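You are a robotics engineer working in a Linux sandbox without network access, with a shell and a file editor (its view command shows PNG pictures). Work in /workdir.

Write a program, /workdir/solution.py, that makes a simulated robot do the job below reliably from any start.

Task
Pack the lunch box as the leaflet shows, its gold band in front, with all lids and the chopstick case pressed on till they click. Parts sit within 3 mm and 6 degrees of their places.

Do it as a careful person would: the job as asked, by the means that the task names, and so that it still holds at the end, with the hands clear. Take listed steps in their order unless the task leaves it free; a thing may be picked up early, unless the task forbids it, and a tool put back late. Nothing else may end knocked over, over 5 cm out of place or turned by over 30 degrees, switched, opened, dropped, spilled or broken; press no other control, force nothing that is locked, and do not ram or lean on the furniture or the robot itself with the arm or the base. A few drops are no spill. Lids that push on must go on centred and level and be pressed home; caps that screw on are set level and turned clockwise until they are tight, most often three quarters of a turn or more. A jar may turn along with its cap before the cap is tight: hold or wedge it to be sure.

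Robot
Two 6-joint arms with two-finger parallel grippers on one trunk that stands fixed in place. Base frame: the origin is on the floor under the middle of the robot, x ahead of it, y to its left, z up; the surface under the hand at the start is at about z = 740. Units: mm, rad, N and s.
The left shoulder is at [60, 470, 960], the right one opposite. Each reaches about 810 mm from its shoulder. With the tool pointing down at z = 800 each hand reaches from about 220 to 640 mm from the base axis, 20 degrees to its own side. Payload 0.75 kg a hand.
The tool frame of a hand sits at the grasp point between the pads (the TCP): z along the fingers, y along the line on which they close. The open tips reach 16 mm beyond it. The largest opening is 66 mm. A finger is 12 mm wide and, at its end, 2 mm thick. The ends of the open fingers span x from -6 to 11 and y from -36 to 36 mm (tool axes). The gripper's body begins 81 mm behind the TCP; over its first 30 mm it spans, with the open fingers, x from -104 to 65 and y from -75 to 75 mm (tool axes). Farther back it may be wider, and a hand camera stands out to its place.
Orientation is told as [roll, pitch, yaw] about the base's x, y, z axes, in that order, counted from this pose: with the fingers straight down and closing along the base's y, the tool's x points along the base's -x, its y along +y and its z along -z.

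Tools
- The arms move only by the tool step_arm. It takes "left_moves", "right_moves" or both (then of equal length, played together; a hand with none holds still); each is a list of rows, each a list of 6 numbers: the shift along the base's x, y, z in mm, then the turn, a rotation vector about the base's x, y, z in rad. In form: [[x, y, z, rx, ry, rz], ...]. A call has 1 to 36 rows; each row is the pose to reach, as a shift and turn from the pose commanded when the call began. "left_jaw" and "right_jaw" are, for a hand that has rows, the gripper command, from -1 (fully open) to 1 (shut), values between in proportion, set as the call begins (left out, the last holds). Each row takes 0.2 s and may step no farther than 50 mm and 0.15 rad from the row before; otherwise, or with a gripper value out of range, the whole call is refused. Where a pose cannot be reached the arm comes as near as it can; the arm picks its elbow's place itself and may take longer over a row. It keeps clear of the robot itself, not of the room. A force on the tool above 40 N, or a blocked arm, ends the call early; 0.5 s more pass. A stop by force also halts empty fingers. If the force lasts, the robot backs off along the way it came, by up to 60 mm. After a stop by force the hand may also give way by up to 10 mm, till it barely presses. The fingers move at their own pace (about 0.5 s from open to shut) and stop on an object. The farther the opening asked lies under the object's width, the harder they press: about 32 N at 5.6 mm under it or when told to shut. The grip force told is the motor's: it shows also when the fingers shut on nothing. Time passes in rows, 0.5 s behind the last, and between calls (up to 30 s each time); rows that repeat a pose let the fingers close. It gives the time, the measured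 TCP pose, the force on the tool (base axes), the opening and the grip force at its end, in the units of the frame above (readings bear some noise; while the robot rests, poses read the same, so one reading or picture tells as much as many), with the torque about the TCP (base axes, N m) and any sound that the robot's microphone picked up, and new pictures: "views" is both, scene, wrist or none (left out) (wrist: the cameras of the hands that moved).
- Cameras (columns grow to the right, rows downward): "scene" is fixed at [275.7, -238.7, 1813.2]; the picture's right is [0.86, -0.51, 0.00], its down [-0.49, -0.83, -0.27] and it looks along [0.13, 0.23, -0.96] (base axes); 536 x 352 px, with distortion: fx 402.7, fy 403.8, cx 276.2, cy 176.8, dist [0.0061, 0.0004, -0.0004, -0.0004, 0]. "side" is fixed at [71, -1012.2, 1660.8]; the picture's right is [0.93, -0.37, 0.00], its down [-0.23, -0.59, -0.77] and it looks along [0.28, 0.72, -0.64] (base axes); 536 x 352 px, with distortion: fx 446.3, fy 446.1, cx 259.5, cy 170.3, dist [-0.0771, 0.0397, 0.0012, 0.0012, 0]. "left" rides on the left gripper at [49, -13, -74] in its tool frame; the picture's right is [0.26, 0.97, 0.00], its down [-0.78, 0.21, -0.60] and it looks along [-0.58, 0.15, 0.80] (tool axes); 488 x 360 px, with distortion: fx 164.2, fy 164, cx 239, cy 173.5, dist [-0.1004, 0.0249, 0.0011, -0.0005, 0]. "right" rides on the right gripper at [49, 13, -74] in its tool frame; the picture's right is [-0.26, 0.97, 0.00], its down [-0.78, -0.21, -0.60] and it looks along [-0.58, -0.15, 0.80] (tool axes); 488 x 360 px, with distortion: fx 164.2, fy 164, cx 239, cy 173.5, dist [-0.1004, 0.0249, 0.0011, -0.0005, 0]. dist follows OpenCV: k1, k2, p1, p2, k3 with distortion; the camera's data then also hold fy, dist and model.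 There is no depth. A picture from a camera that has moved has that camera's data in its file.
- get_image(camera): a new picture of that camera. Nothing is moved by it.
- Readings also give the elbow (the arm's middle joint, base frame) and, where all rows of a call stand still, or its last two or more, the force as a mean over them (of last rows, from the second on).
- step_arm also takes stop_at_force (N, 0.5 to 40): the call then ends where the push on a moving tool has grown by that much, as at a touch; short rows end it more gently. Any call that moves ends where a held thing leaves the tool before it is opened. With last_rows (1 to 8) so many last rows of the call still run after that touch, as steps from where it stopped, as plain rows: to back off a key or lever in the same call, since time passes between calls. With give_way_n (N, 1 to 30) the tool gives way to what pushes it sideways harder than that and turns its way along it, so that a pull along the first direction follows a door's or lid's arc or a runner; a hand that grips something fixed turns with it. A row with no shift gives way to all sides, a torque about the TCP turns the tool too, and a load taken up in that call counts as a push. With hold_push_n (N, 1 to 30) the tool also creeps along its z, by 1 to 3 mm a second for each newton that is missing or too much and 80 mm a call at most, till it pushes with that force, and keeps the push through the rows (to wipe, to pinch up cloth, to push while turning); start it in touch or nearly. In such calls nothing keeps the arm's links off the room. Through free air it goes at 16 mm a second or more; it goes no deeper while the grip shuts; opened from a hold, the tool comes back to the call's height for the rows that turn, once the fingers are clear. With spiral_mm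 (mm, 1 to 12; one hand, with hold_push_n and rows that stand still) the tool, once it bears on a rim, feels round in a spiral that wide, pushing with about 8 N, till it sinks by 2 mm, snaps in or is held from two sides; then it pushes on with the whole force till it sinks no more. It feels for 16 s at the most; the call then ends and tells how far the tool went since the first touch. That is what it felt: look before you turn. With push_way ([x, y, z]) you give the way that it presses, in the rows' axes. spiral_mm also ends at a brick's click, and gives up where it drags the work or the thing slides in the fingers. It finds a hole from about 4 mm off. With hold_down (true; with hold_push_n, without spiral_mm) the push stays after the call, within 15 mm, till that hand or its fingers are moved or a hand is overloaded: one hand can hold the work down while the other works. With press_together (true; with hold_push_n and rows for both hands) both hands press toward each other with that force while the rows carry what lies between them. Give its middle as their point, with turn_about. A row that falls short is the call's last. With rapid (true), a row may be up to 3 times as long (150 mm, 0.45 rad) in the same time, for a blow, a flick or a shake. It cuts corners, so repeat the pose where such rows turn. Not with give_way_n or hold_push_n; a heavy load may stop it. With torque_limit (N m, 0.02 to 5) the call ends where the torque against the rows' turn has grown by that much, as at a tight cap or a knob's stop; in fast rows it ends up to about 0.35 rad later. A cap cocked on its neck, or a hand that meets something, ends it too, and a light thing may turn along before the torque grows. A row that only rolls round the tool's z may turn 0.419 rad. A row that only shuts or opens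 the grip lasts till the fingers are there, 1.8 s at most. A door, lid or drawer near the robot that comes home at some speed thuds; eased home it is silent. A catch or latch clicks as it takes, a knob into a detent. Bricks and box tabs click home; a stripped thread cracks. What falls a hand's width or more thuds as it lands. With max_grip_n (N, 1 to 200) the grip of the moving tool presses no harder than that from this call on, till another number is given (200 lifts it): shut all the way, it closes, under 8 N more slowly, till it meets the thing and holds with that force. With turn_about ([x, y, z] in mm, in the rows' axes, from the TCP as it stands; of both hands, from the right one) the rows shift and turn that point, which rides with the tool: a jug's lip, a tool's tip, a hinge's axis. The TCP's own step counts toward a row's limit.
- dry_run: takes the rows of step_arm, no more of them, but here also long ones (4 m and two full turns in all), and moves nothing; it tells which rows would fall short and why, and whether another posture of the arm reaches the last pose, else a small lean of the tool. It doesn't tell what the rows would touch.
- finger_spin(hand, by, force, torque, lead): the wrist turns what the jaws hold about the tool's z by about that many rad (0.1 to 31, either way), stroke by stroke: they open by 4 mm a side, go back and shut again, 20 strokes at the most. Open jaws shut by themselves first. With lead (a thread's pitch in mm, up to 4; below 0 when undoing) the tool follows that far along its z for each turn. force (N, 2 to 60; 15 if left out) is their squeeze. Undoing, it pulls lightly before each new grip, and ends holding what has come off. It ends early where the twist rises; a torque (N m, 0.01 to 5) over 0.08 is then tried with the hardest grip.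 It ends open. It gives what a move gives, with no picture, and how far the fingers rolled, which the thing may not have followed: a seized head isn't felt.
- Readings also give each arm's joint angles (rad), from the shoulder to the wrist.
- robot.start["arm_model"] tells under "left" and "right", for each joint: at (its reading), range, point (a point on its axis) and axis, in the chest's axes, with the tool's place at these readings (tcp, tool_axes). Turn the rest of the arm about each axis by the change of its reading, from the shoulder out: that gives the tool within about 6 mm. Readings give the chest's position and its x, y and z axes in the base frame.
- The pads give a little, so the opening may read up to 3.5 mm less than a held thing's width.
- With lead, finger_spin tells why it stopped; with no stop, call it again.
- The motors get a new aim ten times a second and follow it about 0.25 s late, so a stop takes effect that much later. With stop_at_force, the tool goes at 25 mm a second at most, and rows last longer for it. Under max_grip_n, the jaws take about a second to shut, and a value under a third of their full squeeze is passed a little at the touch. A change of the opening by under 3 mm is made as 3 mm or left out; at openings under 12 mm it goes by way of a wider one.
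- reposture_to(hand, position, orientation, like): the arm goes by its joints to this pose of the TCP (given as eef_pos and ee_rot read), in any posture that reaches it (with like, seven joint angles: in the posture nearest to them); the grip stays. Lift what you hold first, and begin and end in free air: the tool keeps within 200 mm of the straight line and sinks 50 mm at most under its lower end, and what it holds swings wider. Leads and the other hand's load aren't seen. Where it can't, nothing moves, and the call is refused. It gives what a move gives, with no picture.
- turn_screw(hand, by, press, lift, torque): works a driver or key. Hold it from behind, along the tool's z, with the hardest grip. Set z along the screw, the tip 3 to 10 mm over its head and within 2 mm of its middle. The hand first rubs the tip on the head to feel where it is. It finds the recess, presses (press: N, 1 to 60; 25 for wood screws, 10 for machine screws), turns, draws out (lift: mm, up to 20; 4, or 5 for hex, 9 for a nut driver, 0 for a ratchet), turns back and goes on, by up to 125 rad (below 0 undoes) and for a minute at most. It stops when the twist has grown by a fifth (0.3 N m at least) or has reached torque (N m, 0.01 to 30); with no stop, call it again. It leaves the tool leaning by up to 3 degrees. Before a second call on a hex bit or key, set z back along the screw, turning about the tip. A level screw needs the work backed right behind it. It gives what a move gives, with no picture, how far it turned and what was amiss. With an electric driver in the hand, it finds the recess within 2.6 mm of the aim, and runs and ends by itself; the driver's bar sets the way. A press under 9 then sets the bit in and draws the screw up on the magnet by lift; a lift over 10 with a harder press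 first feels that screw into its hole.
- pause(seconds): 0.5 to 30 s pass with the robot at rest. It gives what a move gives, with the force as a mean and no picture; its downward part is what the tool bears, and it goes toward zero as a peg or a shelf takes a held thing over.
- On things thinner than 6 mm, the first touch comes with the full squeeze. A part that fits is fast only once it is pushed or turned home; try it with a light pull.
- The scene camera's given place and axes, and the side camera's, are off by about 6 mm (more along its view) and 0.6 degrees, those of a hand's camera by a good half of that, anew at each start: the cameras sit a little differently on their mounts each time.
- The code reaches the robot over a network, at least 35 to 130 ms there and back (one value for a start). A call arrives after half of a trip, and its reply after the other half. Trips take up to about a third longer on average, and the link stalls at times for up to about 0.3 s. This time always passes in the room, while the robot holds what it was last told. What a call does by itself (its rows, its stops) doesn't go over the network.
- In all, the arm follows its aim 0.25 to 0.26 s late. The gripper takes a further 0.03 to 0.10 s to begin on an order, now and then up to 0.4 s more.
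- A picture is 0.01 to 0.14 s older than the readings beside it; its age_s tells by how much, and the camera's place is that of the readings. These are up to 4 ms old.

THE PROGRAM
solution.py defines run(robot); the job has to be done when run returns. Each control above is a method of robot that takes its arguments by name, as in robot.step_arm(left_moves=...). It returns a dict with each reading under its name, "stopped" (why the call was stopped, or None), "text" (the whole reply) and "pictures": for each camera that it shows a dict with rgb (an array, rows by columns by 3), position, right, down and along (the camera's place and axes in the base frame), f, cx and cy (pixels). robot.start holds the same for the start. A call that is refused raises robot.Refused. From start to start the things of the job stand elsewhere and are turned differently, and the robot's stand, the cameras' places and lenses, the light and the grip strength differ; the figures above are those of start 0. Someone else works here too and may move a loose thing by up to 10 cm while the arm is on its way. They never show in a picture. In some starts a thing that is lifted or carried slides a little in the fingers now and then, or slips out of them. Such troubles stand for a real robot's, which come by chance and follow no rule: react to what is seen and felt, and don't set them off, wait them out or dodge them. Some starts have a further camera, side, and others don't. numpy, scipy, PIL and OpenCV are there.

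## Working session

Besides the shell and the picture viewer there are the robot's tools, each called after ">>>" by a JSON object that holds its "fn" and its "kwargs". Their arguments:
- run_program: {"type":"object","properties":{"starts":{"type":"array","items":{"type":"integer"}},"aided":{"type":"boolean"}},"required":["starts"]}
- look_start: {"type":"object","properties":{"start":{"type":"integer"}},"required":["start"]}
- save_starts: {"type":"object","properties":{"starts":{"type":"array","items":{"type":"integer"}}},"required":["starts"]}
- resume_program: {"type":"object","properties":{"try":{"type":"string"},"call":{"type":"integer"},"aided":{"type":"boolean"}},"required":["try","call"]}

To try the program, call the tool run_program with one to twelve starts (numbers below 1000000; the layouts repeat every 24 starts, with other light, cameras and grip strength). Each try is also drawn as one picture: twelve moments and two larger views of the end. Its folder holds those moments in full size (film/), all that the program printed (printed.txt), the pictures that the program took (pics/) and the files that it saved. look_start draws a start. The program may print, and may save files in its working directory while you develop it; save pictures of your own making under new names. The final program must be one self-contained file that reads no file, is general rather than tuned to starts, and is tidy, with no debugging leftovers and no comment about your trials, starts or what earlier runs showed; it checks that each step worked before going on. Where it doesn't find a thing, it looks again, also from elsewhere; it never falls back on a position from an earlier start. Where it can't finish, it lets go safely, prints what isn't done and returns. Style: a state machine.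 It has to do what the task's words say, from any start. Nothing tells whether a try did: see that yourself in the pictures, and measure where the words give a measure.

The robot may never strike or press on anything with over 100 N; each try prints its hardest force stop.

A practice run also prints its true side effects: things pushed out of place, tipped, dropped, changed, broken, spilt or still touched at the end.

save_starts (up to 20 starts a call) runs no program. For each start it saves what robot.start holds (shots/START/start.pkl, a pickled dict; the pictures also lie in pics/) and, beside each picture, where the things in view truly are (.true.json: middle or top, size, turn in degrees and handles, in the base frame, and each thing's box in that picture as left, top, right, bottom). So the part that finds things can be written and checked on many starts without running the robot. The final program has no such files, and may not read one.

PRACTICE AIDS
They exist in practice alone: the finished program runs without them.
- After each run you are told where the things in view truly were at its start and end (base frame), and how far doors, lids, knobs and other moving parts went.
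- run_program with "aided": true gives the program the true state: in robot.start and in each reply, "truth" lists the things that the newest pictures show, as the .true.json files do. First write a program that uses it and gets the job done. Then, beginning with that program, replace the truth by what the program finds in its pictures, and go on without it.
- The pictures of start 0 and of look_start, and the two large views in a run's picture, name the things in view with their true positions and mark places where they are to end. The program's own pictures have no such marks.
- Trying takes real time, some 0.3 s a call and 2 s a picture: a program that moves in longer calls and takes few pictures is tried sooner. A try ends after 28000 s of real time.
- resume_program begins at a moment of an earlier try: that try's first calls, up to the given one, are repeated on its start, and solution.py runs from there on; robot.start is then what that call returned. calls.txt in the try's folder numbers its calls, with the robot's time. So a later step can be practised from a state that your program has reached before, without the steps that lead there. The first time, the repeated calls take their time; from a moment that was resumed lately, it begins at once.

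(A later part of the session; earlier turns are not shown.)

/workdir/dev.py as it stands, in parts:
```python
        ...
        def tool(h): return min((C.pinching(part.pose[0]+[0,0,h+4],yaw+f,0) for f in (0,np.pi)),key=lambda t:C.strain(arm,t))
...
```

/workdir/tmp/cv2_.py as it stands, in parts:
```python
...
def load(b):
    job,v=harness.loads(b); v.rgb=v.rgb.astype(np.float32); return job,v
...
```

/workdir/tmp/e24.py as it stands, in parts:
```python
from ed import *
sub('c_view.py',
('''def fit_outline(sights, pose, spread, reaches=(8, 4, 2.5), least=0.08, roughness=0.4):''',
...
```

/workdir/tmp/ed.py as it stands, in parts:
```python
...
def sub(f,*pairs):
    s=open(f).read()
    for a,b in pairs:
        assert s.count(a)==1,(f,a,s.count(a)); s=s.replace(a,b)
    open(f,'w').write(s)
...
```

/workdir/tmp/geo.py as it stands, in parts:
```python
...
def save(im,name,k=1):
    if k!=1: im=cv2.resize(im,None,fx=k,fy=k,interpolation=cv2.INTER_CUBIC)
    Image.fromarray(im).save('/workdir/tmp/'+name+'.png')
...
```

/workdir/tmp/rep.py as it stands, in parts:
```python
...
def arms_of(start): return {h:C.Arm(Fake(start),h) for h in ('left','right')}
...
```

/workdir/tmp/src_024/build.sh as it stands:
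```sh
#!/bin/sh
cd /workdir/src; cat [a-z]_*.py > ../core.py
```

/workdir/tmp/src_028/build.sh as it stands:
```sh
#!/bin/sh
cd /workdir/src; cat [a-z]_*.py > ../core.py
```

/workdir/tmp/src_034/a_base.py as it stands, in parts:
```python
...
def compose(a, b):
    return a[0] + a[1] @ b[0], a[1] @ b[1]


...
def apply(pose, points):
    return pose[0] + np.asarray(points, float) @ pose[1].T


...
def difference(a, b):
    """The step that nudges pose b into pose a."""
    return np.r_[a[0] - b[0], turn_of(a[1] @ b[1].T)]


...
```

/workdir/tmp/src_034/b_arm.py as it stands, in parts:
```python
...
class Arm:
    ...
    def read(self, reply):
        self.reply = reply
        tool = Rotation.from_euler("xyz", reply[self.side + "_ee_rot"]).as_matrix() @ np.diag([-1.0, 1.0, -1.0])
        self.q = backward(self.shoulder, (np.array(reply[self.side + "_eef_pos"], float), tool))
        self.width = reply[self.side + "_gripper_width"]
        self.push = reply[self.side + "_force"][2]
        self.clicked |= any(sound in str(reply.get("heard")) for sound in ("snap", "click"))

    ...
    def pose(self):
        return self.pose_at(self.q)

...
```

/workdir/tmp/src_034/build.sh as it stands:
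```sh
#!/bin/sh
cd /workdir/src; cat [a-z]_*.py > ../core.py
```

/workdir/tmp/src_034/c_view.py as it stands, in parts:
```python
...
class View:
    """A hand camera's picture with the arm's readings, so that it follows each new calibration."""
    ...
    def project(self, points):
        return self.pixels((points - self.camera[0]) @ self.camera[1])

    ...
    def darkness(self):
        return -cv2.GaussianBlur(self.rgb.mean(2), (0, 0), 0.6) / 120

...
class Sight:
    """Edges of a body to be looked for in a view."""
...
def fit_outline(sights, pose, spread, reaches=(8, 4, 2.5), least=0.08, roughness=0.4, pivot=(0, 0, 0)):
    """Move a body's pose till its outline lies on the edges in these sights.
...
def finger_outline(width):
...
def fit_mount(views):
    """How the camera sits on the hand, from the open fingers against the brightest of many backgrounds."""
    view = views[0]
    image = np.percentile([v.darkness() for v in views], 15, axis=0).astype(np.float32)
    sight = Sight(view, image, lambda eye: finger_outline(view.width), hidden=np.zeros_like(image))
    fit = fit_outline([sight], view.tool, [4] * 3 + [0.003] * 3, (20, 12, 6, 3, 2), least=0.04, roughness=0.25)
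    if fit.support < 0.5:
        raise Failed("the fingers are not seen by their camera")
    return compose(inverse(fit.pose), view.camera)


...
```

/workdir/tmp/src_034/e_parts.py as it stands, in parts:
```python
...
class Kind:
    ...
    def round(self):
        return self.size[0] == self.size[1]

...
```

```bash
cd /workdir/tmp; cat rep.py; cat mkcal.py; cat sv.py; cat ed.py
```

```text
"replay helpers: Views from logs"
import sys; sys.path.insert(0,'/workdir')
import pickle, numpy as np, cv2
import core as C
from geo import save, grid, load
np.set_printoptions(suppress=True,precision=2,linewidth=170)
class Fake:
    def __init__(s,start): s.start=start
def arms_of(start): return {h:C.Arm(Fake(start),h) for h in ('left','right')}
def views_of(run):
    L=pickle.load(open(f'/workdir/runs/{run}/log.pkl','rb')); A=arms_of(L[0][2]); V=[]
    try:
        X=pickle.load(open(f'/workdir/runs/{run}/extra.pkl','rb'))
        for a,c in zip(A.values(),X['cal']):
            a.offset,a.mount=c[:2]
            if len(c)>2: a.base=c[2]
        A['left'].X=X
    except (FileNotFoundError,KeyError): pass
    for i,e in enumerate(L):
        r=e[2]
        if 'left_eef_pos' in r:
            for a in A.values(): a.read(r)
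        for c,p in (r.get('pictures') or {}).items():
            if c in A: v=C.View(p,A[c]); v.i=i; V.append(v)
    for a in A.values():
        W=[v for v in V if v.arm is a]
        a.tint=C.tint_of(W[:12])
    return L,A,V
def draw(v,pts=(),k=1,mask=True,gamma=.8):
    im=255*(v.rgb/255)**gamma
    if mask: im[v.hidden>0]=im[v.hidden>0]*.8+[0,0,50]
    im=cv2.resize(im.clip(0,255).astype(np.uint8),None,fx=k,fy=k,interpolation=cv2.INTER_CUBIC)
    for X,c in pts:
        for u in v.project(np.array(X).reshape(-1,3)): cv2.circle(im,tuple(int(round((x+.5)*k-.5)) for x in u),1 if k>1 else 0,c,-1)
    return im
import harness, builtins
builtins.say=lambda *a: None
_L={}
def log_of(run):
    if run not in _L: _L.clear(); _L[run]=pickle.load(open(f'/workdir/runs/{run}/log.pkl','rb')),pickle.load(open(f'/workdir/runs/{run}/extra.pkl','rb'))
    return _L[run]
def view_at(run,call,job=None):
    L,X=log_of(run); b=X.get('base',0); job=job or harness.job_at(run,call); (h,p),=L[call-b][2]['pictures'].items()
    a=job.arms[h=='right']; a.read(L[call-b-1][2]); return C.View(p,a)
def truth_at(run,call):
    L,X=log_of(run); return L[call-X.get('base',0)][2]['truth']
"collect the survey pictures of one run per start"
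from rep import *
import glob,os,re
seen={}
for d in sorted(glob.glob('/workdir/runs/0*_start*')):
    if os.path.exists(d+'/log.pkl') and os.path.exists(d+'/extra.pkl') and int(os.path.basename(d)[:3])>=12: seen.setdefault(int(d.split('start')[-1]),[]).append(d)
os.makedirs('cal',exist_ok=True)
for s,ds in sorted(seen.items()):
    if os.path.exists(f'cal/{s}.pkl'): continue
    for d in ds[::-1]:
        X=pickle.load(open(d+'/extra.pkl','rb'))
        if X.get('base',0): continue
        L=pickle.load(open(d+'/log.pkl','rb'))
        if 'truth' not in L[0][2]: continue
        n=next((c for c,name,_ in X.get('states',[]) if name!='survey'),len(L))
        pickle.dump(L[:n+1],open(f'cal/{s}.pkl','wb')); print(s,d,n); break
"offline survey on recorded pictures"
from rep import *
import glob,time
def views(s):
    L=pickle.load(open(f'cal/{s}.pkl','rb')); A=arms_of(L[0][2]); V=[]
    for i,e in enumerate(L):
        r=e[2]
        if 'left_eef_pos' in r:
            for a in A.values(): a.read(r)
        if i:
          for c,p in (r.get('pictures') or {}).items():
            if c in A: v=C.View(p,A[c]); v.i=i; V.append(v)
    return L,A,V
NAME={'croquette':'small croquette','rice roll':'rice roll slice','box lid':'lunch box lid'}
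for s in [int(a) for a in sys.argv[1:]] or sorted(int(f[4:-4]) for f in glob.glob('cal/*.pkl')):
    L,A,V=views(s); T=L[0][2]['truth']; b=[t for t in T if t['name']=='lunch box'][0]; B=C.flat_pose(*b['centre'][:2],740,np.radians(b['yaw']))
    if len(V)<27: continue
    t0=time.time(); V=V[1:27]
    for a in A.values(): a.tint=C.tint_of([v for v in V[:20] if v.arm is a])
    box=C.solve_calibration(list(A.values()),V[:20],B)
    for v in V: v.update()
    log=[]; builtins.say=lambda *a: log.append(a)
    sc=C.Scene(box,V); ok=sc.find_all(V); off=box[0][:2]-B[0][:2]; o=[]
    for p in sc.parts:
        q=[t for t in T if t['name']==NAME.get(p.kind.name,p.kind.name)]
        o.append('MISS '+p.kind.name if p.pose is None else '%.0f'%min([C.length(p.pose[0][:2]-off-t['centre'][:2]) for t in q] or [-1]))
    print(s,ok,round(sc.edge),*o,f'{time.time()-t0:.0f}s',flush=True)
    for a in log:
        if a[0]=='cand':
            n=sum(f>.65 and c>=15 for f,c in a[4])
            if 0<n<4 or (n==0 and min([C.length(a[3][:2]-off-t['centre'][:2]) for t in T if t['name']==NAME.get(a[1],a[1])] or [99])<20): print('    ',*a[1:])
import os
os.chdir('/workdir/src')
def sub(f,*pairs):
    s=open(f).read()
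    for a,b in pairs:
        assert s.count(a)==1,(f,a,s.count(a)); s=s.replace(a,b)
    open(f,'w').write(s)
def cut(f,a,b,new):
    s=open(f).read(); i=s.index(a); j=s.index(b,i) if b else len(s); open(f,'w').write(s[:i]+new+s[j:])
```

```bash
cd /workdir/tmp; python mkcal.py; cat > fm.py <<'E'
from rep import *
import glob
def views(s):
    L=pickle.load(open(f'cal/{s}.pkl','rb')); A=arms_of(L[0][2]); V=[]
    for i,e in enumerate(L):
        r=e[2]
        if 'left_eef_pos' in r:
            for a in A.values(): a.read(r)
        if i:
          for c,p in (r.get('pictures') or {}).items():
            if c in A: v=C.View(p,A[c]); v.i=i; V.append(v)
    return L,A,V
if __name__=='__main__':
  ims=[]
  for s in [int(a) for a in sys.argv[1:]] or sorted(int(f[4:-4]) for f in glob.glob('cal/*.pkl')):
    L,A,V=views(s); V=V[-20:] if len(V)<27 else V[1:21]
    for a in A.values():
        W=[v for v in V if v.arm is a]
        if len(W)<5: continue
        view=W[0]
        image = np.percentile([v.darkness() for v in W], 15, axis=0).astype(np.float32)
        sight = C.Sight(view, image, lambda eye: C.finger_outline(view.width), hidden=np.zeros_like(image))
        fit = C.fit_outline([sight], view.tool, [4] * 3 + [0.003] * 3, (20, 12, 6, 3, 2), least=0.04, roughness=0.25)
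        print(s,len(W),round(view.width,1),round(fit.support,2),fit.count,C.difference(fit.pose,view.tool)[:3]@view.tool[1])
        if len(sys.argv)>1:
            im=cv2.resize(np.dstack([(-image*120).clip(0,255).astype(np.uint8)]*3),None,fx=2,fy=2)
            for P,c in ((view.tool,(255,0,0)),(fit.pose,(0,255,0))):
                for u in view.project(C.apply(P,C.finger_outline(view.width)[:,0])): cv2.circle(im,tuple(int(round((x+.5)*2-.5)) for x in u),1,c,-1)
            ims.append(im)
  if ims: save(np.vstack(ims),'a')
E
python fm.py; python fm.py 38
```

```text
21 /workdir/runs/033_start21 89
22 /workdir/runs/033_start22 89
23 /workdir/runs/033_start23 89
24 /workdir/runs/033_start24 89
27 /workdir/runs/034_start27 89
32 /workdir/runs/034_start32 89
35 /workdir/runs/034_start35 89
38 /workdir/runs/034_start38 70
57 /workdir/runs/034_start57 89
82 /workdir/runs/034_start82 89
1 10 66.0 0.89 82 [-0.2 -0.9  2.9]
1 10 66.0 0.89 82 [ 5.9 -8.   1.9]
2 10 66.0 0.93 86 [-0.9 -5.1  4.4]
2 10 66.0 0.97 89 [1.4 3.5 1.6]
3 10 66.0 0.97 89 [0.2 0.2 2.2]
3 10 66.0 0.95 87 [-3.8  0.9 -1.9]
4 10 66.0 0.96 88 [ 4.4 -4.1 -4.7]
4 10 66.0 0.92 85 [1.  1.7 3.1]
5 10 66.0 0.92 85 [ 0.2 -2.7 -0.2]
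5 10 66.0 0.97 89 [ 5.3  1.4 -4.7]
6 10 66.1 0.91 84 [-2.5 -4.9  3.1]
6 10 66.1 1.0 92 [ 3.8 -1.3 -1.4]
7 10 65.9 0.95 87 [ 3.   0.6 -7. ]
7 10 65.9 0.97 89 [ 2.4 -0.7 -3.4]
8 10 66.0 0.97 89 [-2.1  0.9  1.7]
8 10 66.0 0.96 88 [-2.4  2.4 -1.9]
11 10 65.9 0.96 88 [-0.6 -0.4  2.8]
11 10 65.9 0.97 89 [ 7.1 -0.1 -5.3]
12 10 66.0 0.96 88 [-2.8 -1.8  5.5]
12 10 66.0 0.96 88 [2.1 2.8 5. ]
13 10 65.9 0.95 87 [2.5 3.4 4.9]
13 10 65.9 0.97 89 [ 4.4 -2.2  1.8]
14 10 66.0 0.96 88 [ 0.3 -1.  -2.2]
14 10 66.0 0.92 85 [ 4.   4.7 -8.5]
15 10 65.9 0.95 87 [ 5.3 -1.  -5.8]
15 10 65.9 0.89 82 [ 6.2 -2.8 -6.1]
16 10 66.1 0.95 87 [ 1.1 -2.9  2.3]
16 10 66.1 0.98 90 [-0.6 -4.2  0.4]
17 10 66.1 0.97 89 [-0.3  2.6  2.9]
17 10 66.1 0.96 88 [-1.4  2.   1.5]
18 10 66.1 0.97 89 [-1.  -3.1  4.9]
18 10 66.1 0.92 85 [4.3 1.6 1.9]
19 10 65.9 0.95 87 [ 1.9 -2.4 -4. ]
19 10 65.9 0.96 88 [ 2.3 -2.3 -1.1]
20 10 65.9 0.93 86 [0.5 0.4 2. ]
20 10 65.9 0.97 89 [-2.   0.9  0.9]
21 10 66.0 0.96 88 [ 4.7 -4.3 -2.4]
21 10 66.0 0.92 85 [ 5.8  0.3 -8.4]
22 10 66.0 0.96 88 [ 1.8  0.7 -0.9]
22 10 66.0 0.95 87 [-2.3 -1.   3.4]
23 10 66.0 0.93 86 [ 1.8 -0.4  5.3]
23 10 66.0 0.95 87 [-2.4  1.4 -1.5]
24 10 66.0 0.89 82 [ 1.7 -0.1  3.1]
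24 10 66.0 0.86 79 [-2.5 -3.  -3. ]
27 10 66.0 0.97 89 [ 2.4 -1.9 -1.1]
27 10 66.0 0.96 88 [ 5.  -0.1 -4.4]
32 10 66.1 0.96 88 [2.  4.2 0.9]
32 10 66.1 0.93 86 [-0.8  1.2 -0.9]
35 10 65.9 0.96 88 [ 1.2  1.5 -5.9]
35 10 65.9 0.95 87 [ 1.9 -5.2 -2.9]
38 10 65.9 0.93 86 [ 1.9 -0.9 -1.7]
38 10 65.9 0.48 44 [1.2 5.7 5.6]
57 10 66.1 0.96 88 [-3.9 -2.1  6.9]
57 10 66.1 0.93 86 [-0.6 -2.3 -3.7]
82 10 66.0 0.96 88 [-3.8  1.7 -5.2]
82 10 66.0 0.96 88 [-2.3 -0.2 -1.4]
38 10 65.9 0.93 86 [ 1.9 -0.9 -1.7]
38 10 65.9 0.48 44 [1.2 5.7 5.6]
```

View /workdir/tmp/a.png

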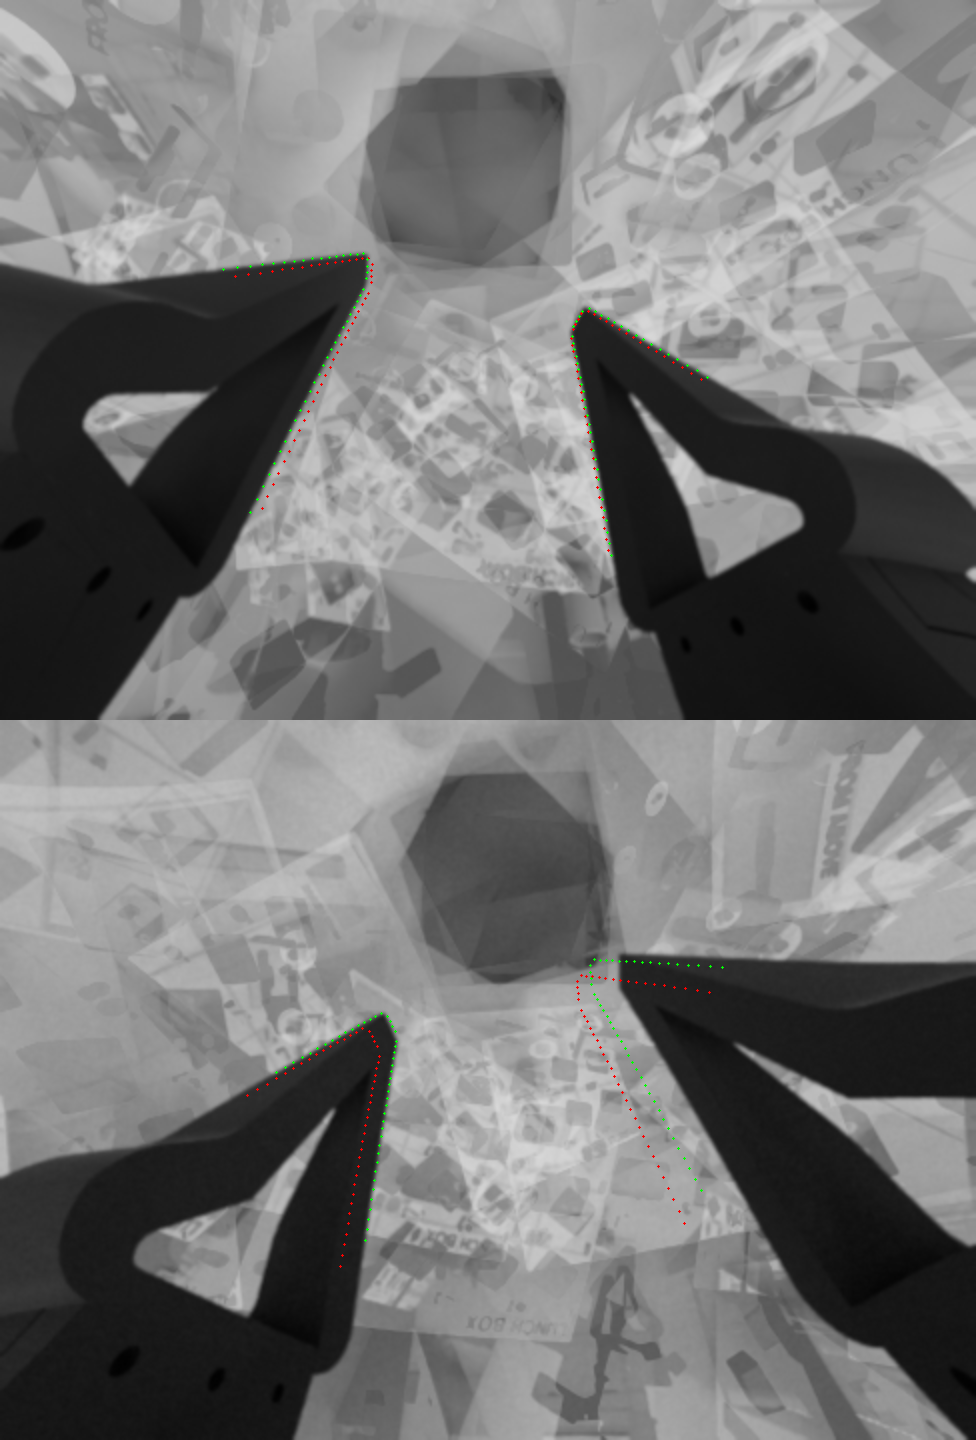

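```bash
cd /workdir/tmp; cat > e40.py <<'E'
from ed import *
sub('c_view.py',('''    fit = fit_outline([sight], view.tool, [4] * 3 + [0.003] * 3, (20, 12, 6, 3, 2), least=0.04, roughness=0.25)
    if fit.support < 0.5:
''','''    guesses = [compose(view.tool, (np.array(shift), np.eye(3))) for shift in itertools.product((0.0, 7.0, -7.0), repeat=3)]
    fit = max((fit_outline([sight], guess, [6] * 3 + [0.003] * 3, (20, 12, 6, 3, 2), least=0.04, roughness=0.25)
               for guess in guesses), key=lambda fit: fit.count)
    if fit.support < 0.6:
'''))
E
python e40.py; sh ../src/build.sh; cat > fm2.py <<'E'
from fm import *
import time,itertools
for s in sorted(int(f[4:-4]) for f in glob.glob('cal/*.pkl')):
    L,A,V=views(s); V=V[-20:] if len(V)<27 else V[1:21]
    for a in A.values():
        W=[v for v in V if v.arm is a]
        view=W[0]; t=time.time()
        image = np.percentile([v.darkness() for v in W], 15, axis=0).astype(np.float32)
        sight = C.Sight(view, image, lambda eye: C.finger_outline(view.width), hidden=np.zeros_like(image))
        guesses = [C.compose(view.tool, (np.array(shift), np.eye(3))) for shift in itertools.product((0.0, 7.0, -7.0), repeat=3)]
        F=[C.fit_outline([sight], g, [6] * 3 + [0.003] * 3, (20, 12, 6, 3, 2), least=0.04, roughness=0.25) for g in guesses]
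        fit=max(F,key=lambda f:f.count); good=[f for f in F if f.support>.8]
        print(s,round(fit.support,2),fit.count,C.difference(fit.pose,view.tool)[:3]@view.tool[1],len(good),np.ptp([f.pose[0] for f in good],axis=0),round(time.time()-t,1))
E
python fm2.py
```

```text
1 0.91 84 [-0.2 -0.9  2.9] 26 [0. 0. 0.] 0.4
1 0.89 82 [ 5.9 -8.   1.9] 18 [0. 0. 0.] 0.4
2 0.95 87 [-0.9 -5.1  4.4] 23 [0. 0. 0.] 0.4
2 0.98 90 [1.4 3.5 1.6] 25 [0. 0. 0.] 0.4
3 0.97 89 [0.2 0.2 2.2] 27 [0. 0. 0.] 0.4
3 0.97 89 [-3.8  0.9 -1.9] 24 [0.  0.1 0.1] 0.4
4 0.99 91 [ 4.4 -4.1 -4.7] 19 [0. 0. 0.] 0.4
4 0.93 86 [1.  1.7 3.1] 26 [0. 0. 0.] 0.4
5 0.97 89 [ 0.2 -2.7 -0.2] 26 [0. 0. 0.] 0.4
5 0.98 90 [ 5.3  1.4 -4.7] 22 [0. 0. 0.] 0.4
6 0.97 89 [-2.5 -4.9  3.1] 24 [0. 0. 0.] 0.4
6 1.0 92 [ 3.8 -1.3 -1.4] 24 [0. 0. 0.] 0.3
7 0.95 87 [ 3.   0.6 -7. ] 24 [0. 0. 0.] 0.4
7 0.98 90 [ 2.4 -0.7 -3.4] 27 [0. 0. 0.] 0.4
8 0.97 89 [-2.1  0.9  1.7] 26 [0. 0. 0.] 0.4
8 0.97 89 [-2.4  2.4 -1.9] 25 [0. 0. 0.] 0.4
11 0.97 89 [-0.6 -0.4  2.8] 27 [0. 0. 0.] 0.4
11 0.99 91 [ 7.1 -0.1 -5.3] 21 [0. 0. 0.] 0.4
12 0.96 88 [-2.8 -1.8  5.5] 26 [0. 0. 0.] 0.4
12 0.96 88 [2.1 2.8 5. ] 22 [0. 0. 0.] 0.4
13 0.98 90 [2.5 3.4 4.9] 24 [0. 0. 0.] 0.4
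13 0.97 89 [ 4.4 -2.2  1.8] 21 [0. 0. 0.] 0.4
14 0.98 90 [ 0.3 -1.  -2.2] 27 [0. 0. 0.] 0.4
14 0.93 86 [ 4.   4.7 -8.5] 20 [0. 0. 0.] 0.4
15 0.96 88 [ 5.3 -1.  -5.8] 23 [0.1 0.1 0.7] 0.4
15 0.92 85 [ 6.2 -2.8 -6.1] 22 [0. 0. 0.] 0.4
16 0.96 88 [ 1.1 -2.9  2.3] 25 [0. 0. 0.] 0.4
16 1.0 92 [-0.6 -4.2  0.4] 25 [0. 0. 0.] 0.4
17 0.98 90 [-0.3  2.6  2.9] 27 [0. 0. 0.] 0.4
17 0.98 90 [-1.4  2.   1.5] 27 [0. 0. 0.] 0.5
18 0.98 90 [-1.  -3.1  4.9] 26 [0. 0. 0.] 0.4
18 0.96 88 [4.3 1.6 1.9] 22 [0. 0. 0.] 0.4
19 0.99 91 [ 1.9 -2.4 -4. ] 25 [0. 0. 0.] 0.4
19 0.97 89 [ 2.3 -2.2 -1.1] 26 [0. 0. 0.] 0.4
20 0.96 88 [0.5 0.4 2. ] 27 [0. 0. 0.] 0.4
20 0.98 90 [-2.   0.9  0.9] 27 [0. 0. 0.] 0.4
21 0.96 88 [ 4.7 -4.3 -2.4] 19 [0. 0. 0.] 0.4
21 0.96 88 [ 5.8  0.3 -8.5] 20 [0. 0. 0.] 0.4
22 0.96 88 [ 1.8  0.7 -0.9] 27 [0. 0. 0.] 0.4
22 0.95 87 [-2.3 -1.   3.4] 27 [0. 0. 0.] 0.4
23 0.96 88 [ 1.8 -0.4  5.3] 24 [0. 0. 0.] 0.4
23 0.96 88 [-2.4  1.4 -1.5] 27 [0. 0. 0.] 0.4
24 0.91 84 [ 1.7 -0.1  3.1] 26 [0. 0. 0.] 0.4
24 0.88 81 [-2.5 -3.  -3. ] 25 [0. 0. 0.] 0.4
27 0.97 89 [ 2.4 -1.9 -1.1] 25 [0. 0. 0.] 0.4
27 0.96 88 [ 5.  -0.1 -4.5] 22 [0. 0. 0.] 0.4
32 0.96 88 [2.  4.2 0.9] 23 [0. 0. 0.] 0.4
32 0.95 87 [-0.8  1.2 -0.9] 27 [0. 0. 0.] 0.4
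35 0.98 90 [ 1.2  1.5 -5.9] 27 [0. 0. 0.] 0.4
35 0.95 87 [ 1.9 -5.2 -2.9] 23 [0. 0. 0.] 0.4
38 0.96 88 [ 1.9 -0.9 -1.7] 27 [0. 0. 0.] 0.4
38 0.91 84 [ 6.  10.  -6.5] 11 [0. 0. 0.] 0.4
57 0.99 91 [-3.9 -2.1  6.9] 26 [0. 0. 0.] 0.4
57 0.95 87 [-0.6 -2.3 -3.7] 27 [0. 0. 0.] 0.4
82 0.99 91 [-3.8  1.7 -5.2] 23 [0. 0. 0.] 0.3
82 1.0 92 [-2.3 -0.2 -1.4] 27 [0. 0. 0.] 0.4
```

```bash
cd /workdir; cat src/final.sh; sh src/final.sh; cp final.py solution.py; wc -l solution.py; python -c "import solution"; cat src/h_job.py
```

```text
#!/bin/sh
cd /workdir/src; python - <<'P'
import glob,re
parts=[''.join(l for l in open(f) if not l.rstrip().endswith('#dbg')).strip('\n') for f in sorted(glob.glob('[a-z]_*.py'))]
open('/workdir/final.py','w').write('\n\n\n'.join(parts)+'\n')
P
python -c "import sys; sys.path.insert(0,'/workdir'); import final"; grep -n "say(\|extra\[\|remember" /workdir/final.py; wc /workdir/final.py
  2160  12907 105217 /workdir/final.py
2160 solution.py
# ---------------------------------------------------------------- the job

SURVEY = {"left": ((300, 80), (330, 290), (560, 250)), "right": ((300, -130), (300, -380), (540, -330))}


def is_bare(view, spot):
    """Whether the view shows no part at this spot of the tray."""
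    pixels = view.project(spot + lathe((5, 0), (12, 0)))
    return (sample(view.colours().max(0), pixels).min() > 0.25
            and all(sample(colour(view), pixels).mean() < 0.15 for colour in (is_yellow, is_kimchi, is_brown, is_green)))


def flaw_of(part, off, slack):
    """What is amiss with a part that has this pose in its place's frame, if anything.

    slack is how far a small part may be off: less than is allowed, since measuring has its errors too.
    """
    kind = part.kind
    if kind.snaps and not part.clicked:
        return "is not clicked home"
    shift = abs(off[0][1]) if kind.slots else length(off[0][:2])
    turned = 0.0 if kind in (CUP, CUP_LID) else abs(wrap(yaw_of(off), 2 * np.pi if kind.edible else np.pi))
    if shift > (slack if kind.round else 3.0) or turned > 0.05 + slack / 80:
        return f"is {shift:.1f} mm and {np.degrees(turned):.0f} degrees off its place"
    return None


class Job:
    """The state machine: each state is a method that gives the next."""

    def __init__(self, robot):
        self.robot = robot
        self.arms = [Arm(robot, "left"), Arm(robot, "right")]
        self.arm = self.arms[0]                     # the one at work
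        self.scene = self.station = None
        self.part = self.plan = None                # the part in work, and how it is moved
        self.lie = self.seat = None                 # that move's start and goal, in the frames that they go with
        self.box_ready = self.goal_checked = self.taken = False
        self.slides = self.stops = self.reviews = 0

    def run(self):
        state = self.survey
        state = getattr(self, 'resume', state) #dbg
        while state is not None:
            say('STATE', state.__name__, self.part.kind.name if self.part else '') #dbg
            remember(self, state) #dbg
            try:
                state = state()
            except Stopped:
                state = self.recover
            except (Failed, self.robot.Refused) as failure:
                print(f"Giving up: {failure}.")
                say('FAILED', failure) #dbg
                state = self.finish

    @property
    def start(self):
        """The pose from which the part in work is taken, as that part was last seen."""
        return compose(self.part.pose, self.lie)

    @property
    def goal(self):
        """The pose in which it is put down, as the box or the part under it was last seen."""
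        return compose(self.plan.base.pose if self.plan.base else self.scene.box, self.seat)

    @property
    def held_point(self):
        """The held part's origin, in the tool's axes."""
        return inverse(self.plan.grip)[0]

    def flaw(self, part, slack):
        return flaw_of(part, compose(inverse(self.scene.place_of(part)), part.pose), slack)

    # ---- moving

    def use(self, arm):
        """Get the other hand out of this one's way."""
        for other in self.arms:
            if other is not arm and distance(other.pose, rest_pose(other)) > 20:
                self.arm = other
                travel(other, rest_pose(other))
        self.arm = arm

    def above(self, tool, grip=None, room=10.0):
        """A tool pose raised till the hand, and the part that it has by this grip, clear all that stands about."""
        lowest = apply(tool, hand_points(OPEN))[:, 2].min()
        if grip is not None:
            lowest = min(lowest, apply(compose(tool, inverse(grip)), block(self.part.kind.size))[:, 2].min())
            lowest -= self.part.place[0][2] * self.part.clicked
        return raised(tool, self.scene.top([self.part]) + room - lowest)

    def nearest_first(self, point):
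        """The arms, with an empty hand before a full one and otherwise the nearer first."""
        return sorted(self.arms, key=lambda arm: (arm.shut, length(point - arm.shoulder)))

    def holding(self):
        """Whether the part that has been taken is still between the fingers."""
        return self.taken and 0.7 * self.part.kind.pinch[0] - 1.5 < self.plan.arm.width < self.part.kind.pinch[0] + 6

    def let_go(self, width):
        """Open the fingers to this width, and draw the hand straight up."""
        arm = self.arm
        tool, self.taken = arm.pose, False
        arm.grip(width, rows=4)
        arm.move(raised(tool, 22), pace=7)
        arm.move(self.above(tool, room=25.0), pace=20)
        arm.grip(OPEN)

    def drag(self, grip, path):
        """Pinch a wall from above, slide its owner through these poses and let go; tells whether there was a wall."""
        arm, tools = self.arm, [compose(pose, grip) for pose in path]
        arm.settle(raised(tools[0], 30), within=2.0)
        arm.move(tools[0], pace=10)
        arm.grip(0, rows=5)
        held = arm.width > 0.7
        say('wall', arm.width) #dbg
        if held:
            arm.move(*tools[1:], pace=14)
            arm.move(nudged(tools[-1], np.clip(difference(tools[-1], arm.pose), -8, 8) * [1, 1, 0, 0, 0, 1]), pace=5)
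        self.let_go(18)
        return held

    def touch(self, arm, spots, clear):
        """Correct the heights read by touching one of these spots that a look shows clear; tells whether one was."""
        self.use(arm)
        for spot in sorted(spots, key=lambda point: length(point - arm.shoulder)):
            toward = arm.shoulder - spot
            turns = [hand_turn(np.arctan2(toward[1], toward[0]), lean) for lean in np.arange(0, 0.45, 0.05)]
            pose = next((pose for pose in ((spot - tool @ TIP, tool) for tool in turns) if arm.margin(raised(pose, 70)) > 3), None)
            if pose is None:
                continue
            travel(arm, raised(pose, 62))
            if not clear(arm.look(), spot):
                say('not clear', spot) #dbg
                continue
            arm.grip(0)
            arm.settle(raised(pose, 50), within=2.0)
            arm.move(raised(pose, 5), pace=7)
            arm.sink(11, 7.0, step=2.0)
            gap = apply(arm.pose, TIP + [[5, 0, 0], [-5, 0, 0]])[:, 2].min() - spot[2]
            say('level', arm.side, round(gap, 2), spot) #dbg
            if abs(gap) < 5:
                arm.level(spot, gap)
            arm.move(raised(pose, 70))
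            arm.grip(OPEN)
            return True
        return False

    # ---- looking

    def look_over(self, arm, point, height=300.0, roll=0.0, back=30.0):
        self.use(arm)
        travel(arm, view_pose(arm, point, height, back, roll=roll))
        return arm.look()

    def look_close(self, arm, part):
        """A view from straight above a part, as near as the hand can safely come."""
        self.use(arm)
        travel(arm, self.above(view_pose(arm, part.pose[0], 160.0), room=14.0))
        return arm.look()

    def look_across(self, arm):
        """A view from over the box's middle, with its length across the picture."""
        box = self.scene.box
        toward = arm.shoulder - box[0]
        roll = wrap(yaw_of(box) + np.pi / 2 - np.arctan2(toward[1], toward[0]), np.pi)
        return self.look_over(arm, box[0], 260.0, roll, back=0.0)

    def see_box(self, view, spread=4.0, least=0.65):
        """Follow the box in this view; tells whether it is seen about where it was."""
        fit = fit_box(view, self.scene.box, [spread, spread, 0.4, 0.002, 0.002, spread / 150])
        say('box', view.arm.side, difference(fit.pose, self.scene.box)[[0, 1, 2, 5]] * [1, 1, 1, 100], round(fit.support, 2), fit.count, round(np.linalg.eigvalsh(fit.information[:2, :2])[0], 1)) #dbg
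        if fit.support < least or fit.count < 16 or distance(fit.pose, self.scene.box) > 2 * spread + 3:
            return False
        self.scene.move_box(flat_pose(*fit.pose[0][:2], TABLE, yaw_of(fit.pose)))
        return True

    def see_part(self, part, view, spread=4.0, least=0.6):
        """Follow a part in this view, by its skin or else its outline; tells whether it is seen about where it was."""
        fit = fit_part(part.kind, [view], part.pose, (spread, 0.5, 0.003, spread / 100),
                       neighbours=self.scene.twins(part, part.pose))
        say('part', part.kind.name, view.arm.side, difference(fit.pose, part.pose)[[0, 1, 2, 5]] * [1, 1, 1, 100], round(fit.support, 2), fit.count) #dbg
        least = 0.4 if part.kind.slots else least       # a divider's side mirrors what is beside it
        clear = min(fit.count / 15, fit.support / least) >= max(1 - 0.3 * part.overlooked, 0.3)
        pose = fit_skins(part, view, part.pose) or (fit.pose if clear else None)
        if pose is not None:
            self.scene.put(part, upright(part.kind, pose, part.pose[0][2]))
        return pose is not None

    def see_start(self, view, spread, least=0.6):
        """Follow the part that is to be taken, and the box if it lies in that; tells whether the plan still suits."""
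        before = self.part.pose
        if self.scene.is_in_box(self.part):
            self.see_box(view, spread)
        return self.see_part(self.part, view, spread, least) and swivel(self.part.pose, before) < 0.15

    def see_contents(self, parts, views):
        """Measure parts against the box, as the mean over the views that show both; gives those that any does."""
        scene, spots = self.scene, {}
        for view in views:
            for part in parts if self.see_box(view, 3.0) else ():
                if self.see_part(part, view, 3.0, least=0.5):
                    spots.setdefault(part, []).append(apply(inverse(scene.box), part.pose[0]))
        for part, seen in spots.items():
            say('spots', part.kind.name, *(s[:2] - (part.base or part).place[0][:2] for s in seen)) #dbg
            scene.put(part, (apply(scene.box, np.mean(seen, 0)), part.pose[1]))
        return list(spots)

    def see_neighbours(self, view):
        """Make sure of the small parts round the one in work; tells whether they all still stand where they stood."""
        for other in self.scene.parts:
            before = other.pose
            if (other.kind.round and other is not self.part and not self.scene.is_in_box(other)
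                    and distance(before, self.part.pose) < 160
                    and view.shows(view.project(apply(before, other.kind.corners))).mean() > 0.8
                    and not self.see_part(other, view, least=0.4)):
                self.find_part(other)
                if distance(other.pose, before) > 6:
                    return False
        return True

    def see_held(self, view):
        """Measure the grip on the part in work, and leave that part out of the view."""
        plan, part, kind = self.plan, self.part, self.part.kind
        expected = compose(view.tool, inverse(plan.grip))
        pose = fit_skins(part, view, expected, held=True)
        match = 'skin' #dbg
        if pose is None:
            twins = self.scene.twins(part, expected) if kind is CUP_LID else ()
            fit = fit_held(kind, view, expected, apply(plan.grip, PAD), twins)
            pose = fit.pose if fit.support > 0.5 and fit.count >= 12 else expected
            match = round(fit.support, 2), fit.count #dbg
        say('held', difference(compose(inverse(expected), pose), flat_pose(0, 0, 0)) * [1, 1, 1, 100, 100, 100], match, view.width) #dbg
        plan.grip = compose(inverse(pose), view.tool)
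        view.hide(apply(pose, block(CLIP if kind is BOX_LID else kind.size)), view.hidden)

    def see_goal(self, view, spread):
        """Follow what the held part is to go in or on; tells whether that is seen about where it was."""
        base = self.plan.base
        if base is self.scene.lid:
            return self.see_part(base, view, spread)
        if beyond(self.goal[0], self.scene.box, BOX) > 0:
            return True
        seen = self.see_box(view, spread, 0.3 if self.part.kind is BOX_LID else 0.65)
        return (base is not None and self.see_part(base, view, 1.5 if seen else spread)) or seen

    def find_box(self):
        """Look for the box from above, with one hand and then with the other; once it is shut, for its lid."""
        lid = self.scene.lid
        if lid.clicked:
            if not self.see_part(lid, self.look_across(self.nearest_first(lid.pose[0])[0]), least=0.5):
                self.find_part(lid)
            return
        for arm, roll in itertools.product(self.nearest_first(self.scene.box[0]), (0.0, 0.8)):
            view = self.look_over(arm, self.scene.box[0], 330.0, roll * arm.sign)
            if self.see_box(view):
                return
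            guess = search_box(view, self.scene.box[0][:2] - 300, self.scene.box[0][:2] + 300)
            if guess is not None:
                fit = fit_box(view, aligned(guess, self.scene.box), [15, 15, 1, 0.003, 0.003, 0.1], (16, 10, 6, 4, 2.5))
                if fit.support > 0.65:
                    self.scene.move_box(flat_pose(*fit.pose[0][:2], TABLE, yaw_of(fit.pose)))
                    return
        raise Failed("the lunch box is not found again")

    def find_part(self, part):
        """Look for a part round where it was, then all over the table."""
        views = []
        near = [(self.nearest_first(part.pose[0])[0], part.pose[0], 150.0)]
        far = [(arm, np.r_[spot, TABLE], 600.0) for arm in self.arms for spot in SURVEY[arm.side]]
        for (arm, spot, span), roll in itertools.product(near + far, (0.0, 1.2, -1.2)):
            views = views[-8:] + [self.look_over(arm, spot, 260.0, roll)]
            low, high = np.maximum(part.pose[0][:2] - span, WORK_LOW), np.minimum(part.pose[0][:2] + span, WORK_HIGH)
            pose = self.scene.locate(part, views, low, high)
            if pose is not None:
                part.overlooked += distance(pose, part.pose) < 7
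                self.scene.put(part, (pose[0], part.pose[1]) if part.kind.round else aligned(pose, part.pose))
                return
        raise Failed(f"the {part.kind.name} is not found again")

    # ---- states: getting ready

    def survey(self):
        """Calibrate the arms, and find all the parts."""
        for self.arm in self.arms:
            self.arm.restart()
            travel(self.arm, rest_pose(self.arm))
        box, views = calibrate_arms(self.arms)
        extra['cal'] = [(a.offset, a.mount, a.base) for a in self.arms]; extra['box'] = box #dbg
        scene = None
        for height, roll, back in ((340.0, 0.0, 30.0), (280.0, 1.0, 110.0), (240.0, -1.0, -30.0)):
< truncated lines 301-454 >
... travel(arm, self.above(compose(self.start, self.plan.grip), room=20.0))
        return self.take if self.see_start(arm.look(), 3.0 if part.kind.round else 1.5, least=0.45) else self.search_part

    def search_part(self):
        """Look for the part in work, and first for the box if it was last seen in or on that."""
        if beyond(self.part.pose[0], self.scene.box, BOX) < 0:
            self.find_box()
        self.find_part(self.part)
        return self.next_step

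    def take(self):
        """Measure the part once more from just above it, grip it and lift it."""
        part, plan, arm = self.part, self.plan, self.arm
        kind, tool = part.kind, compose(self.start, plan.grip)
        solids = self.scene.solids([part, part.base] if part.clicked else [part])
        openings = [min(kind.pinch[0] + more, OPEN) for more in (20, 14, 9, 6)]
        opening = next((w for w in openings if clearance(apply(tool, hand_points(w)), solids) > 3), kind.pinch[0] + 4)
        rise = next(h for h in np.arange(kind.size[2] - kind.pinch[1] + 16, 200, 3)
                    if clearance(apply(raised(tool, h), hand_points(OPEN)), solids) > 3)
        arm.move(raised(tool, rise), pace=20)
        view = arm.look()
        if not self.see_start(view, 1.5, least=0.45):
            return self.search_part
        if kind.edible:
            part.skins = part.skins[0], skin_of(kind, view, part.pose)
        tool = compose(self.start, plan.grip)
        arm.grip(opening)
        arm.settle(raised(tool, rise), within=1.2)
        arm.move(raised(tool, 0.7), pace=8)
        arm.nudge(tool, PAD, within=1.0, tries=2)
        arm.grip(0, kind.squeeze, rows=9)
        self.taken = True
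        say('gripped', arm.width, arm.reply[arm.side + '_grip_force'], difference(arm.pose, tool) * [1, 1, 1, 100, 100, 100]) #dbg
        if not self.holding():
            self.let_go(opening)
            return self.search_part
        astray = apply(inverse(self.start), apply(arm.pose, PAD)) - apply(plan.grip, PAD)
        closing = plan.grip[1][:, 1]
        plan.grip = plan.grip[0] + astray - (astray @ closing) * closing, plan.grip[1]
        arm.clicked = False
        if plan.base is part:
            return self.shift
        arm.move(raised(tool, 20), pace=7)
        arm.move(self.above(tool, plan.grip), pace=20)
        return self.carry

    def shift(self):
        """Get ready for a small shift.  A food is lifted just clear, and seen for how it has turned in the grip."""
        plan, arm = self.plan, self.arm
        if self.part.kind.edible:
            grip = plan.grip
            arm.move(raised(arm.pose_at(arm.aim), 6), pace=3)
            self.see_held(arm.look())
            plan.grip = compose(flat_pose(0, 0, 0, yaw_of(compose(plan.grip, inverse(grip)))), grip)
        return self.set_on if self.part.kind is CASE else self.ease_in

    def vantage(self):
        """Where the hand first looks at its goal from: over it, or aside so that the held part does not hide its base."""
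        plan = self.plan
        hover = self.above(compose(self.goal, plan.grip), plan.grip, 45.0)
        spots = [(np.r_[(plan.base.pose[0] - hover[1] @ [x, y, 0])[:2], hover[0][2] - lower], hover[1])
                 for lower, x, y in itertools.product((0, 20), (30, 70, 0), (-60, 60, -40 * plan.arm.sign)) if plan.base]
        return next((spot for spot in spots if plan.arm.margin(spot) > 5), hover)

    def carry(self):
        """Bring the part over its goal, and measure both: first from afar, then from close by."""
        plan, arm = self.plan, self.plan.arm
        if plan.base is self.part:
            return self.put_back
        self.use(arm)
        hover = self.vantage()
        travel(arm, hover, hover[0][2], pace=25)
        for spread in (4.0, 1.2):
            view = arm.look()
            if not self.holding():
                return self.recover
            self.see_held(view)
            if not self.see_goal(view, spread) and not self.goal_checked:
                return self.search_goal
            self.goal_checked = True
            hover = self.above(compose(self.goal, plan.grip), plan.grip, 7.0)
            travel(arm, hover, arm.pose[0][2], pace=15)
            arm.settle(hover, self.held_point, tries=1 if spread > 2 else 4)
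        say('over', difference(compose(arm.pose, inverse(plan.grip)), compose(hover, inverse(plan.grip))) * [1, 1, 1, 100, 100, 100]) #dbg
        if self.part.kind.slots:
            return self.slot_in
        return self.set_on if self.part.kind.snaps and plan.final and not self.part.clicked else self.set_down

    def search_goal(self):
        """Look with the free hand whether what the held part is to go in or on has been moved."""
        scene = self.scene
        box, lid = scene.box, scene.lid.pose
        if self.plan.base is scene.lid:
            self.find_part(scene.lid)
            scene.put(scene.lid, lid if distance(scene.lid.pose, lid) < 5 else scene.lid.pose)
        else:
            self.find_box()
            scene.move_box(box if distance(scene.box, box) < 5 else scene.box)
        self.goal_checked = True
        return self.carry if strain(self.plan.arm, compose(self.goal, self.plan.grip)) < np.inf else self.put_back

    def put_back(self):
        """Stand the held part where it was taken from."""
        plan, arm = self.plan, self.plan.arm
        tool = compose(self.start, plan.grip)
        self.use(arm)
        travel(arm, self.above(tool, plan.grip))
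        arm.settle(self.above(tool, plan.grip), self.held_point)
        arm.move(raised(tool, 12), pace=7)
        arm.sink(12, 5.0)
        self.let_go(self.part.kind.pinch[0] + 8)
        return self.next_step

    def try_again(self):
        """Lift a part that has met something on its way down."""
        self.part.tries += 1
        self.arm.move(self.above(self.arm.pose, self.plan.grip), pace=8)
        if self.part.tries > 12:
            raise Failed(f"the {self.part.kind.name} does not go in")
        if self.part.tries % 3:
            return self.carry
        return self.put_back if self.part.kind.round else self.search_goal

    def ease_over(self, tries=6):
        """Bring the held part sideways right over its goal.  A cup or its lid keeps whatever yaw it has."""
        arm, goal = self.arm, self.goal
        if self.part.kind in (CUP, CUP_LID):
            goal = goal[0], compose(arm.pose, inverse(self.plan.grip))[1]
        arm.nudge(compose(goal, self.plan.grip), self.held_point, tries=tries)

    def short_of_goal(self):
        """How far the held part still is above its goal."""
        return apply(self.arm.pose, self.held_point)[2] - self.goal[0][2]

    def slot_in(self):
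        """Dip one end of a divider into the box and lead it to the wall; then level it and rock it in between the ribs."""
        part, plan, arm, goal = self.part, self.plan, self.arm, self.goal
        size, grip = part.kind.size[0], plan.grip

        def held(end, rise, inset, height):
            corner, tilt = np.array([end * size / 2, 0, 0]), rot_y(end * rise / size)
            return compose(compose(goal, (corner - tilt @ corner + [-end * inset, 0, height], tilt)), grip)
        nearer = np.sign(apply(inverse(goal), arm.shoulder)[0])
        end = max((nearer, -nearer), key=lambda end: min(arm.margin(held(end, 20, 4, 45)), 5))
        corner = apply(inverse(grip), [end * size / 2, 0, 0])
        arm.move(held(end, 20, 4, 58), pace=10)
        arm.settle(held(end, 20, 4, 58), corner, within=1.0)
        arm.move(held(end, 20, 4, 45), pace=5)
        arm.nudge(held(end, 20, -3.5, 45), corner, within=1.0, tries=3)
        arm.move(held(end, 0, -3.0, 47), pace=4)
        arm.nudge(held(end, 0, -2.0, 47), self.held_point, within=1.0, tries=3, lever=size / 2)
        arm.rock_down(self.short_of_goal() - 29, self.held_point, 3 * goal[1][:, 1])
        self.see_held(arm.look())
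        if length(difference(plan.grip, grip)[3:]) > 0.05 or not self.holding():
            return self.recover
        if self.short_of_goal() < 36:
            arm.sink(self.short_of_goal() + 3, 8.0, step=4.0)
        say('down', difference(compose(arm.pose, inverse(plan.grip)), self.goal) * [1, 1, 1, 100, 100, 100], arm.push) #dbg
        if self.short_of_goal() > 6:
            return self.try_again
        part.pose = goal
        arm.move(arm.pose)
        self.let_go(14)
        return self.inspect

    def set_down(self):
        self.arm.move(raised(compose(self.goal, self.plan.grip), 3.5 if self.plan.final else 1.2), pace=7)
        return self.ease_in

    def ease_in(self):
        """Ease the held part sideways into its place, and let go."""
        part, goal = self.part, self.goal
        if self.plan.final:
            self.ease_over()
        say('down', difference(compose(self.arm.pose, inverse(self.plan.grip)), goal) * [1, 1, 1, 100, 100, 100], self.arm.push) #dbg
        self.scene.put(part, flat_pose(*goal[0], yaw_of(compose(self.arm.pose, inverse(self.plan.grip)))))
        self.let_go(part.kind.pinch[0] + (4 if self.scene.is_in_box(part) else 12))
        return self.inspect

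    def set_on(self):
        """Lower a lid or the case till it bears on its seat, and press it home where the grip is firm enough."""
        part, plan, arm = self.part, self.plan, self.arm
        arm.move(raised(compose(self.goal, plan.grip), 9 if part.kind is CUP_LID else 11), pace=7)
        self.ease_over()
        steady = self.held_point, self.goal[0]
        arm.sink(self.short_of_goal() + (part.kind is not CUP_LID), 5.0, steady=steady)
        say('down', difference(compose(arm.pose, inverse(plan.grip)), self.goal) * [1, 1, 1, 100, 100, 100], arm.push) #dbg
        if self.short_of_goal() > (8 if part.kind is CASE else 5) and not arm.clicked:
            return self.try_again
        if part.kind is CUP_LID:
            part.base.pose = self.scene.place_of(part.base)
            self.ease_over(tries=3)
        elif not arm.clicked:
            arm.sink(self.short_of_goal() + 4, MOST_PUSH, steady=steady)
            say('pressed', difference(compose(arm.pose, inverse(plan.grip)), self.goal) * [1, 1, 1, 100, 100, 100], arm.push) #dbg
            arm.move(arm.pose)
        return self.release

    def release(self):
        part = self.part
        part.pose = raised(self.goal, part.kind.proud)
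        self.let_go(part.kind.pinch[0] + 4)
        return self.inspect if self.note_click() and part.packed else self.press

    def note_click(self):
        """Tells whether the part in work has just clicked home.  The box's lid and the case are then there for good."""
        part = self.part
        if not self.arm.clicked or not part.kind.snaps or part.clicked:
            return False
        part.pose, part.clicked, part.packed = raised(part.pose, -part.kind.proud), True, not part.kind.round
        return True

    def press(self):
        """Press on the middle of a lid or the case with the shut fingers, till it clicks."""
        part, arm = self.part, self.arm
        if not self.see_part(part, arm.look(), 2.0, least=0.45):
            return self.search_part
        tool = compose(self.goal, self.plan.grip)[1]
        top = apply(part.pose, (CASE_SEAT if part.kind is BOX_LID else part.kind.size[2]) * UP)
        tool = top - tool @ TIP, tool
        arm.grip(0, rows=4)
        arm.move(raised(tool, 22), pace=15)
        arm.settle(raised(tool, 22))
        arm.move(raised(tool, 6), pace=6)
        arm.nudge(tool, TIP, within=0.8)
        arm.clicked = False
        arm.sink(10, 5.0, steady=(TIP, top))
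        say('contact', difference(arm.pose, tool)[:3], arm.push) #dbg
        if arm.pose[0][2] - tool[0][2] < 3 and not arm.clicked:
            arm.sink(part.kind.proud + 6, 18.0 if part.clicked else MOST_PUSH, steady=(TIP, top))
        say('pressed', difference(arm.pose, tool)[:3], arm.push) #dbg
        arm.move(raised(arm.pose, 12), pace=5)
        arm.move(self.above(tool, room=25.0))
        arm.grip(OPEN)
        self.note_click()
        return self.inspect

    def inspect(self):
        """Measure the part where it has been put; it counts as packed only if that is its place."""
        part, scene = self.part, self.scene
        if part is scene.lid or not self.plan.final:
            seen = self.see_part(part, self.arm.look(), least=0.5)
        elif part.kind is CASE:
            view = self.look_across(self.arm)
            seen = self.see_part(scene.lid, view) and self.see_part(part, view)
        else:
            seen = self.see_contents([part], [self.arm.look(), self.look_across(self.arm)])
        if not seen and not part.packed:
            return self.search_part
        if self.plan.final:
            part.flaw = self.flaw(part, min(1.35 + 0.1 * part.tries, 2.4))
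            say('PLACED', part.kind.name, compose(inverse(scene.place_of(part)), part.pose)[0], round(np.degrees(swivel(part.pose, scene.place_of(part))), 1), part.clicked, part.flaw) #dbg
            part.packed = part.flaw is None or part.tries >= 9 or part.packed
        return self.next_step

    # ---- states: when things go wrong, and the end

    def recover(self):
        """After a stop: go on with the part if it is still in the hand, else look for it."""
        part, arm = self.part, self.arm
        self.stops += 1
        if self.stops > 12 or self.scene is None:
            raise Failed("a hand keeps running into something")
        if self.holding() and arm is self.plan.arm:
            return self.release if arm.clicked and part.kind.snaps else self.try_again
        if self.taken and arm is self.plan.arm:
            self.taken = False
            part.pose = flat_pose(*arm.pose[0][:2], TABLE, yaw_of(compose(arm.pose, inverse(self.plan.grip))))
        elif arm.shut and arm.width > 0.7:
            arm.grip(18, rows=4)
        if part and self.plan and arm is self.plan.arm:
            self.note_click()
        arm.move(raised(arm.pose, max(self.above(arm.pose, room=25.0)[0][2] - arm.pose[0][2], 10.0)), pace=12)
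        arm.grip(OPEN)
        arm.restart()
        if self.holding():
            return self.carry
        self.find_box()
        return self.search_part if part else self.next_step

    def finish(self):
        """Put back what a hand still holds, draw the hands clear, and tell what is not done."""
        with contextlib.suppress(Stopped, self.robot.Refused):
            if self.holding():
                self.put_back()
        for arm in self.arms:
            with contextlib.suppress(Stopped, self.robot.Refused):
                if arm.shut:
                    arm.grip(arm.width + 12)
                travel(arm, rest_pose(arm))
        for part in self.scene.parts if self.scene else leaflet():
            if part.flaw or not part.packed:
                print(f"Not done: the {part.kind.name} {part.flaw or 'is not packed'}.")


def run(robot):
    Job(robot).run()
```

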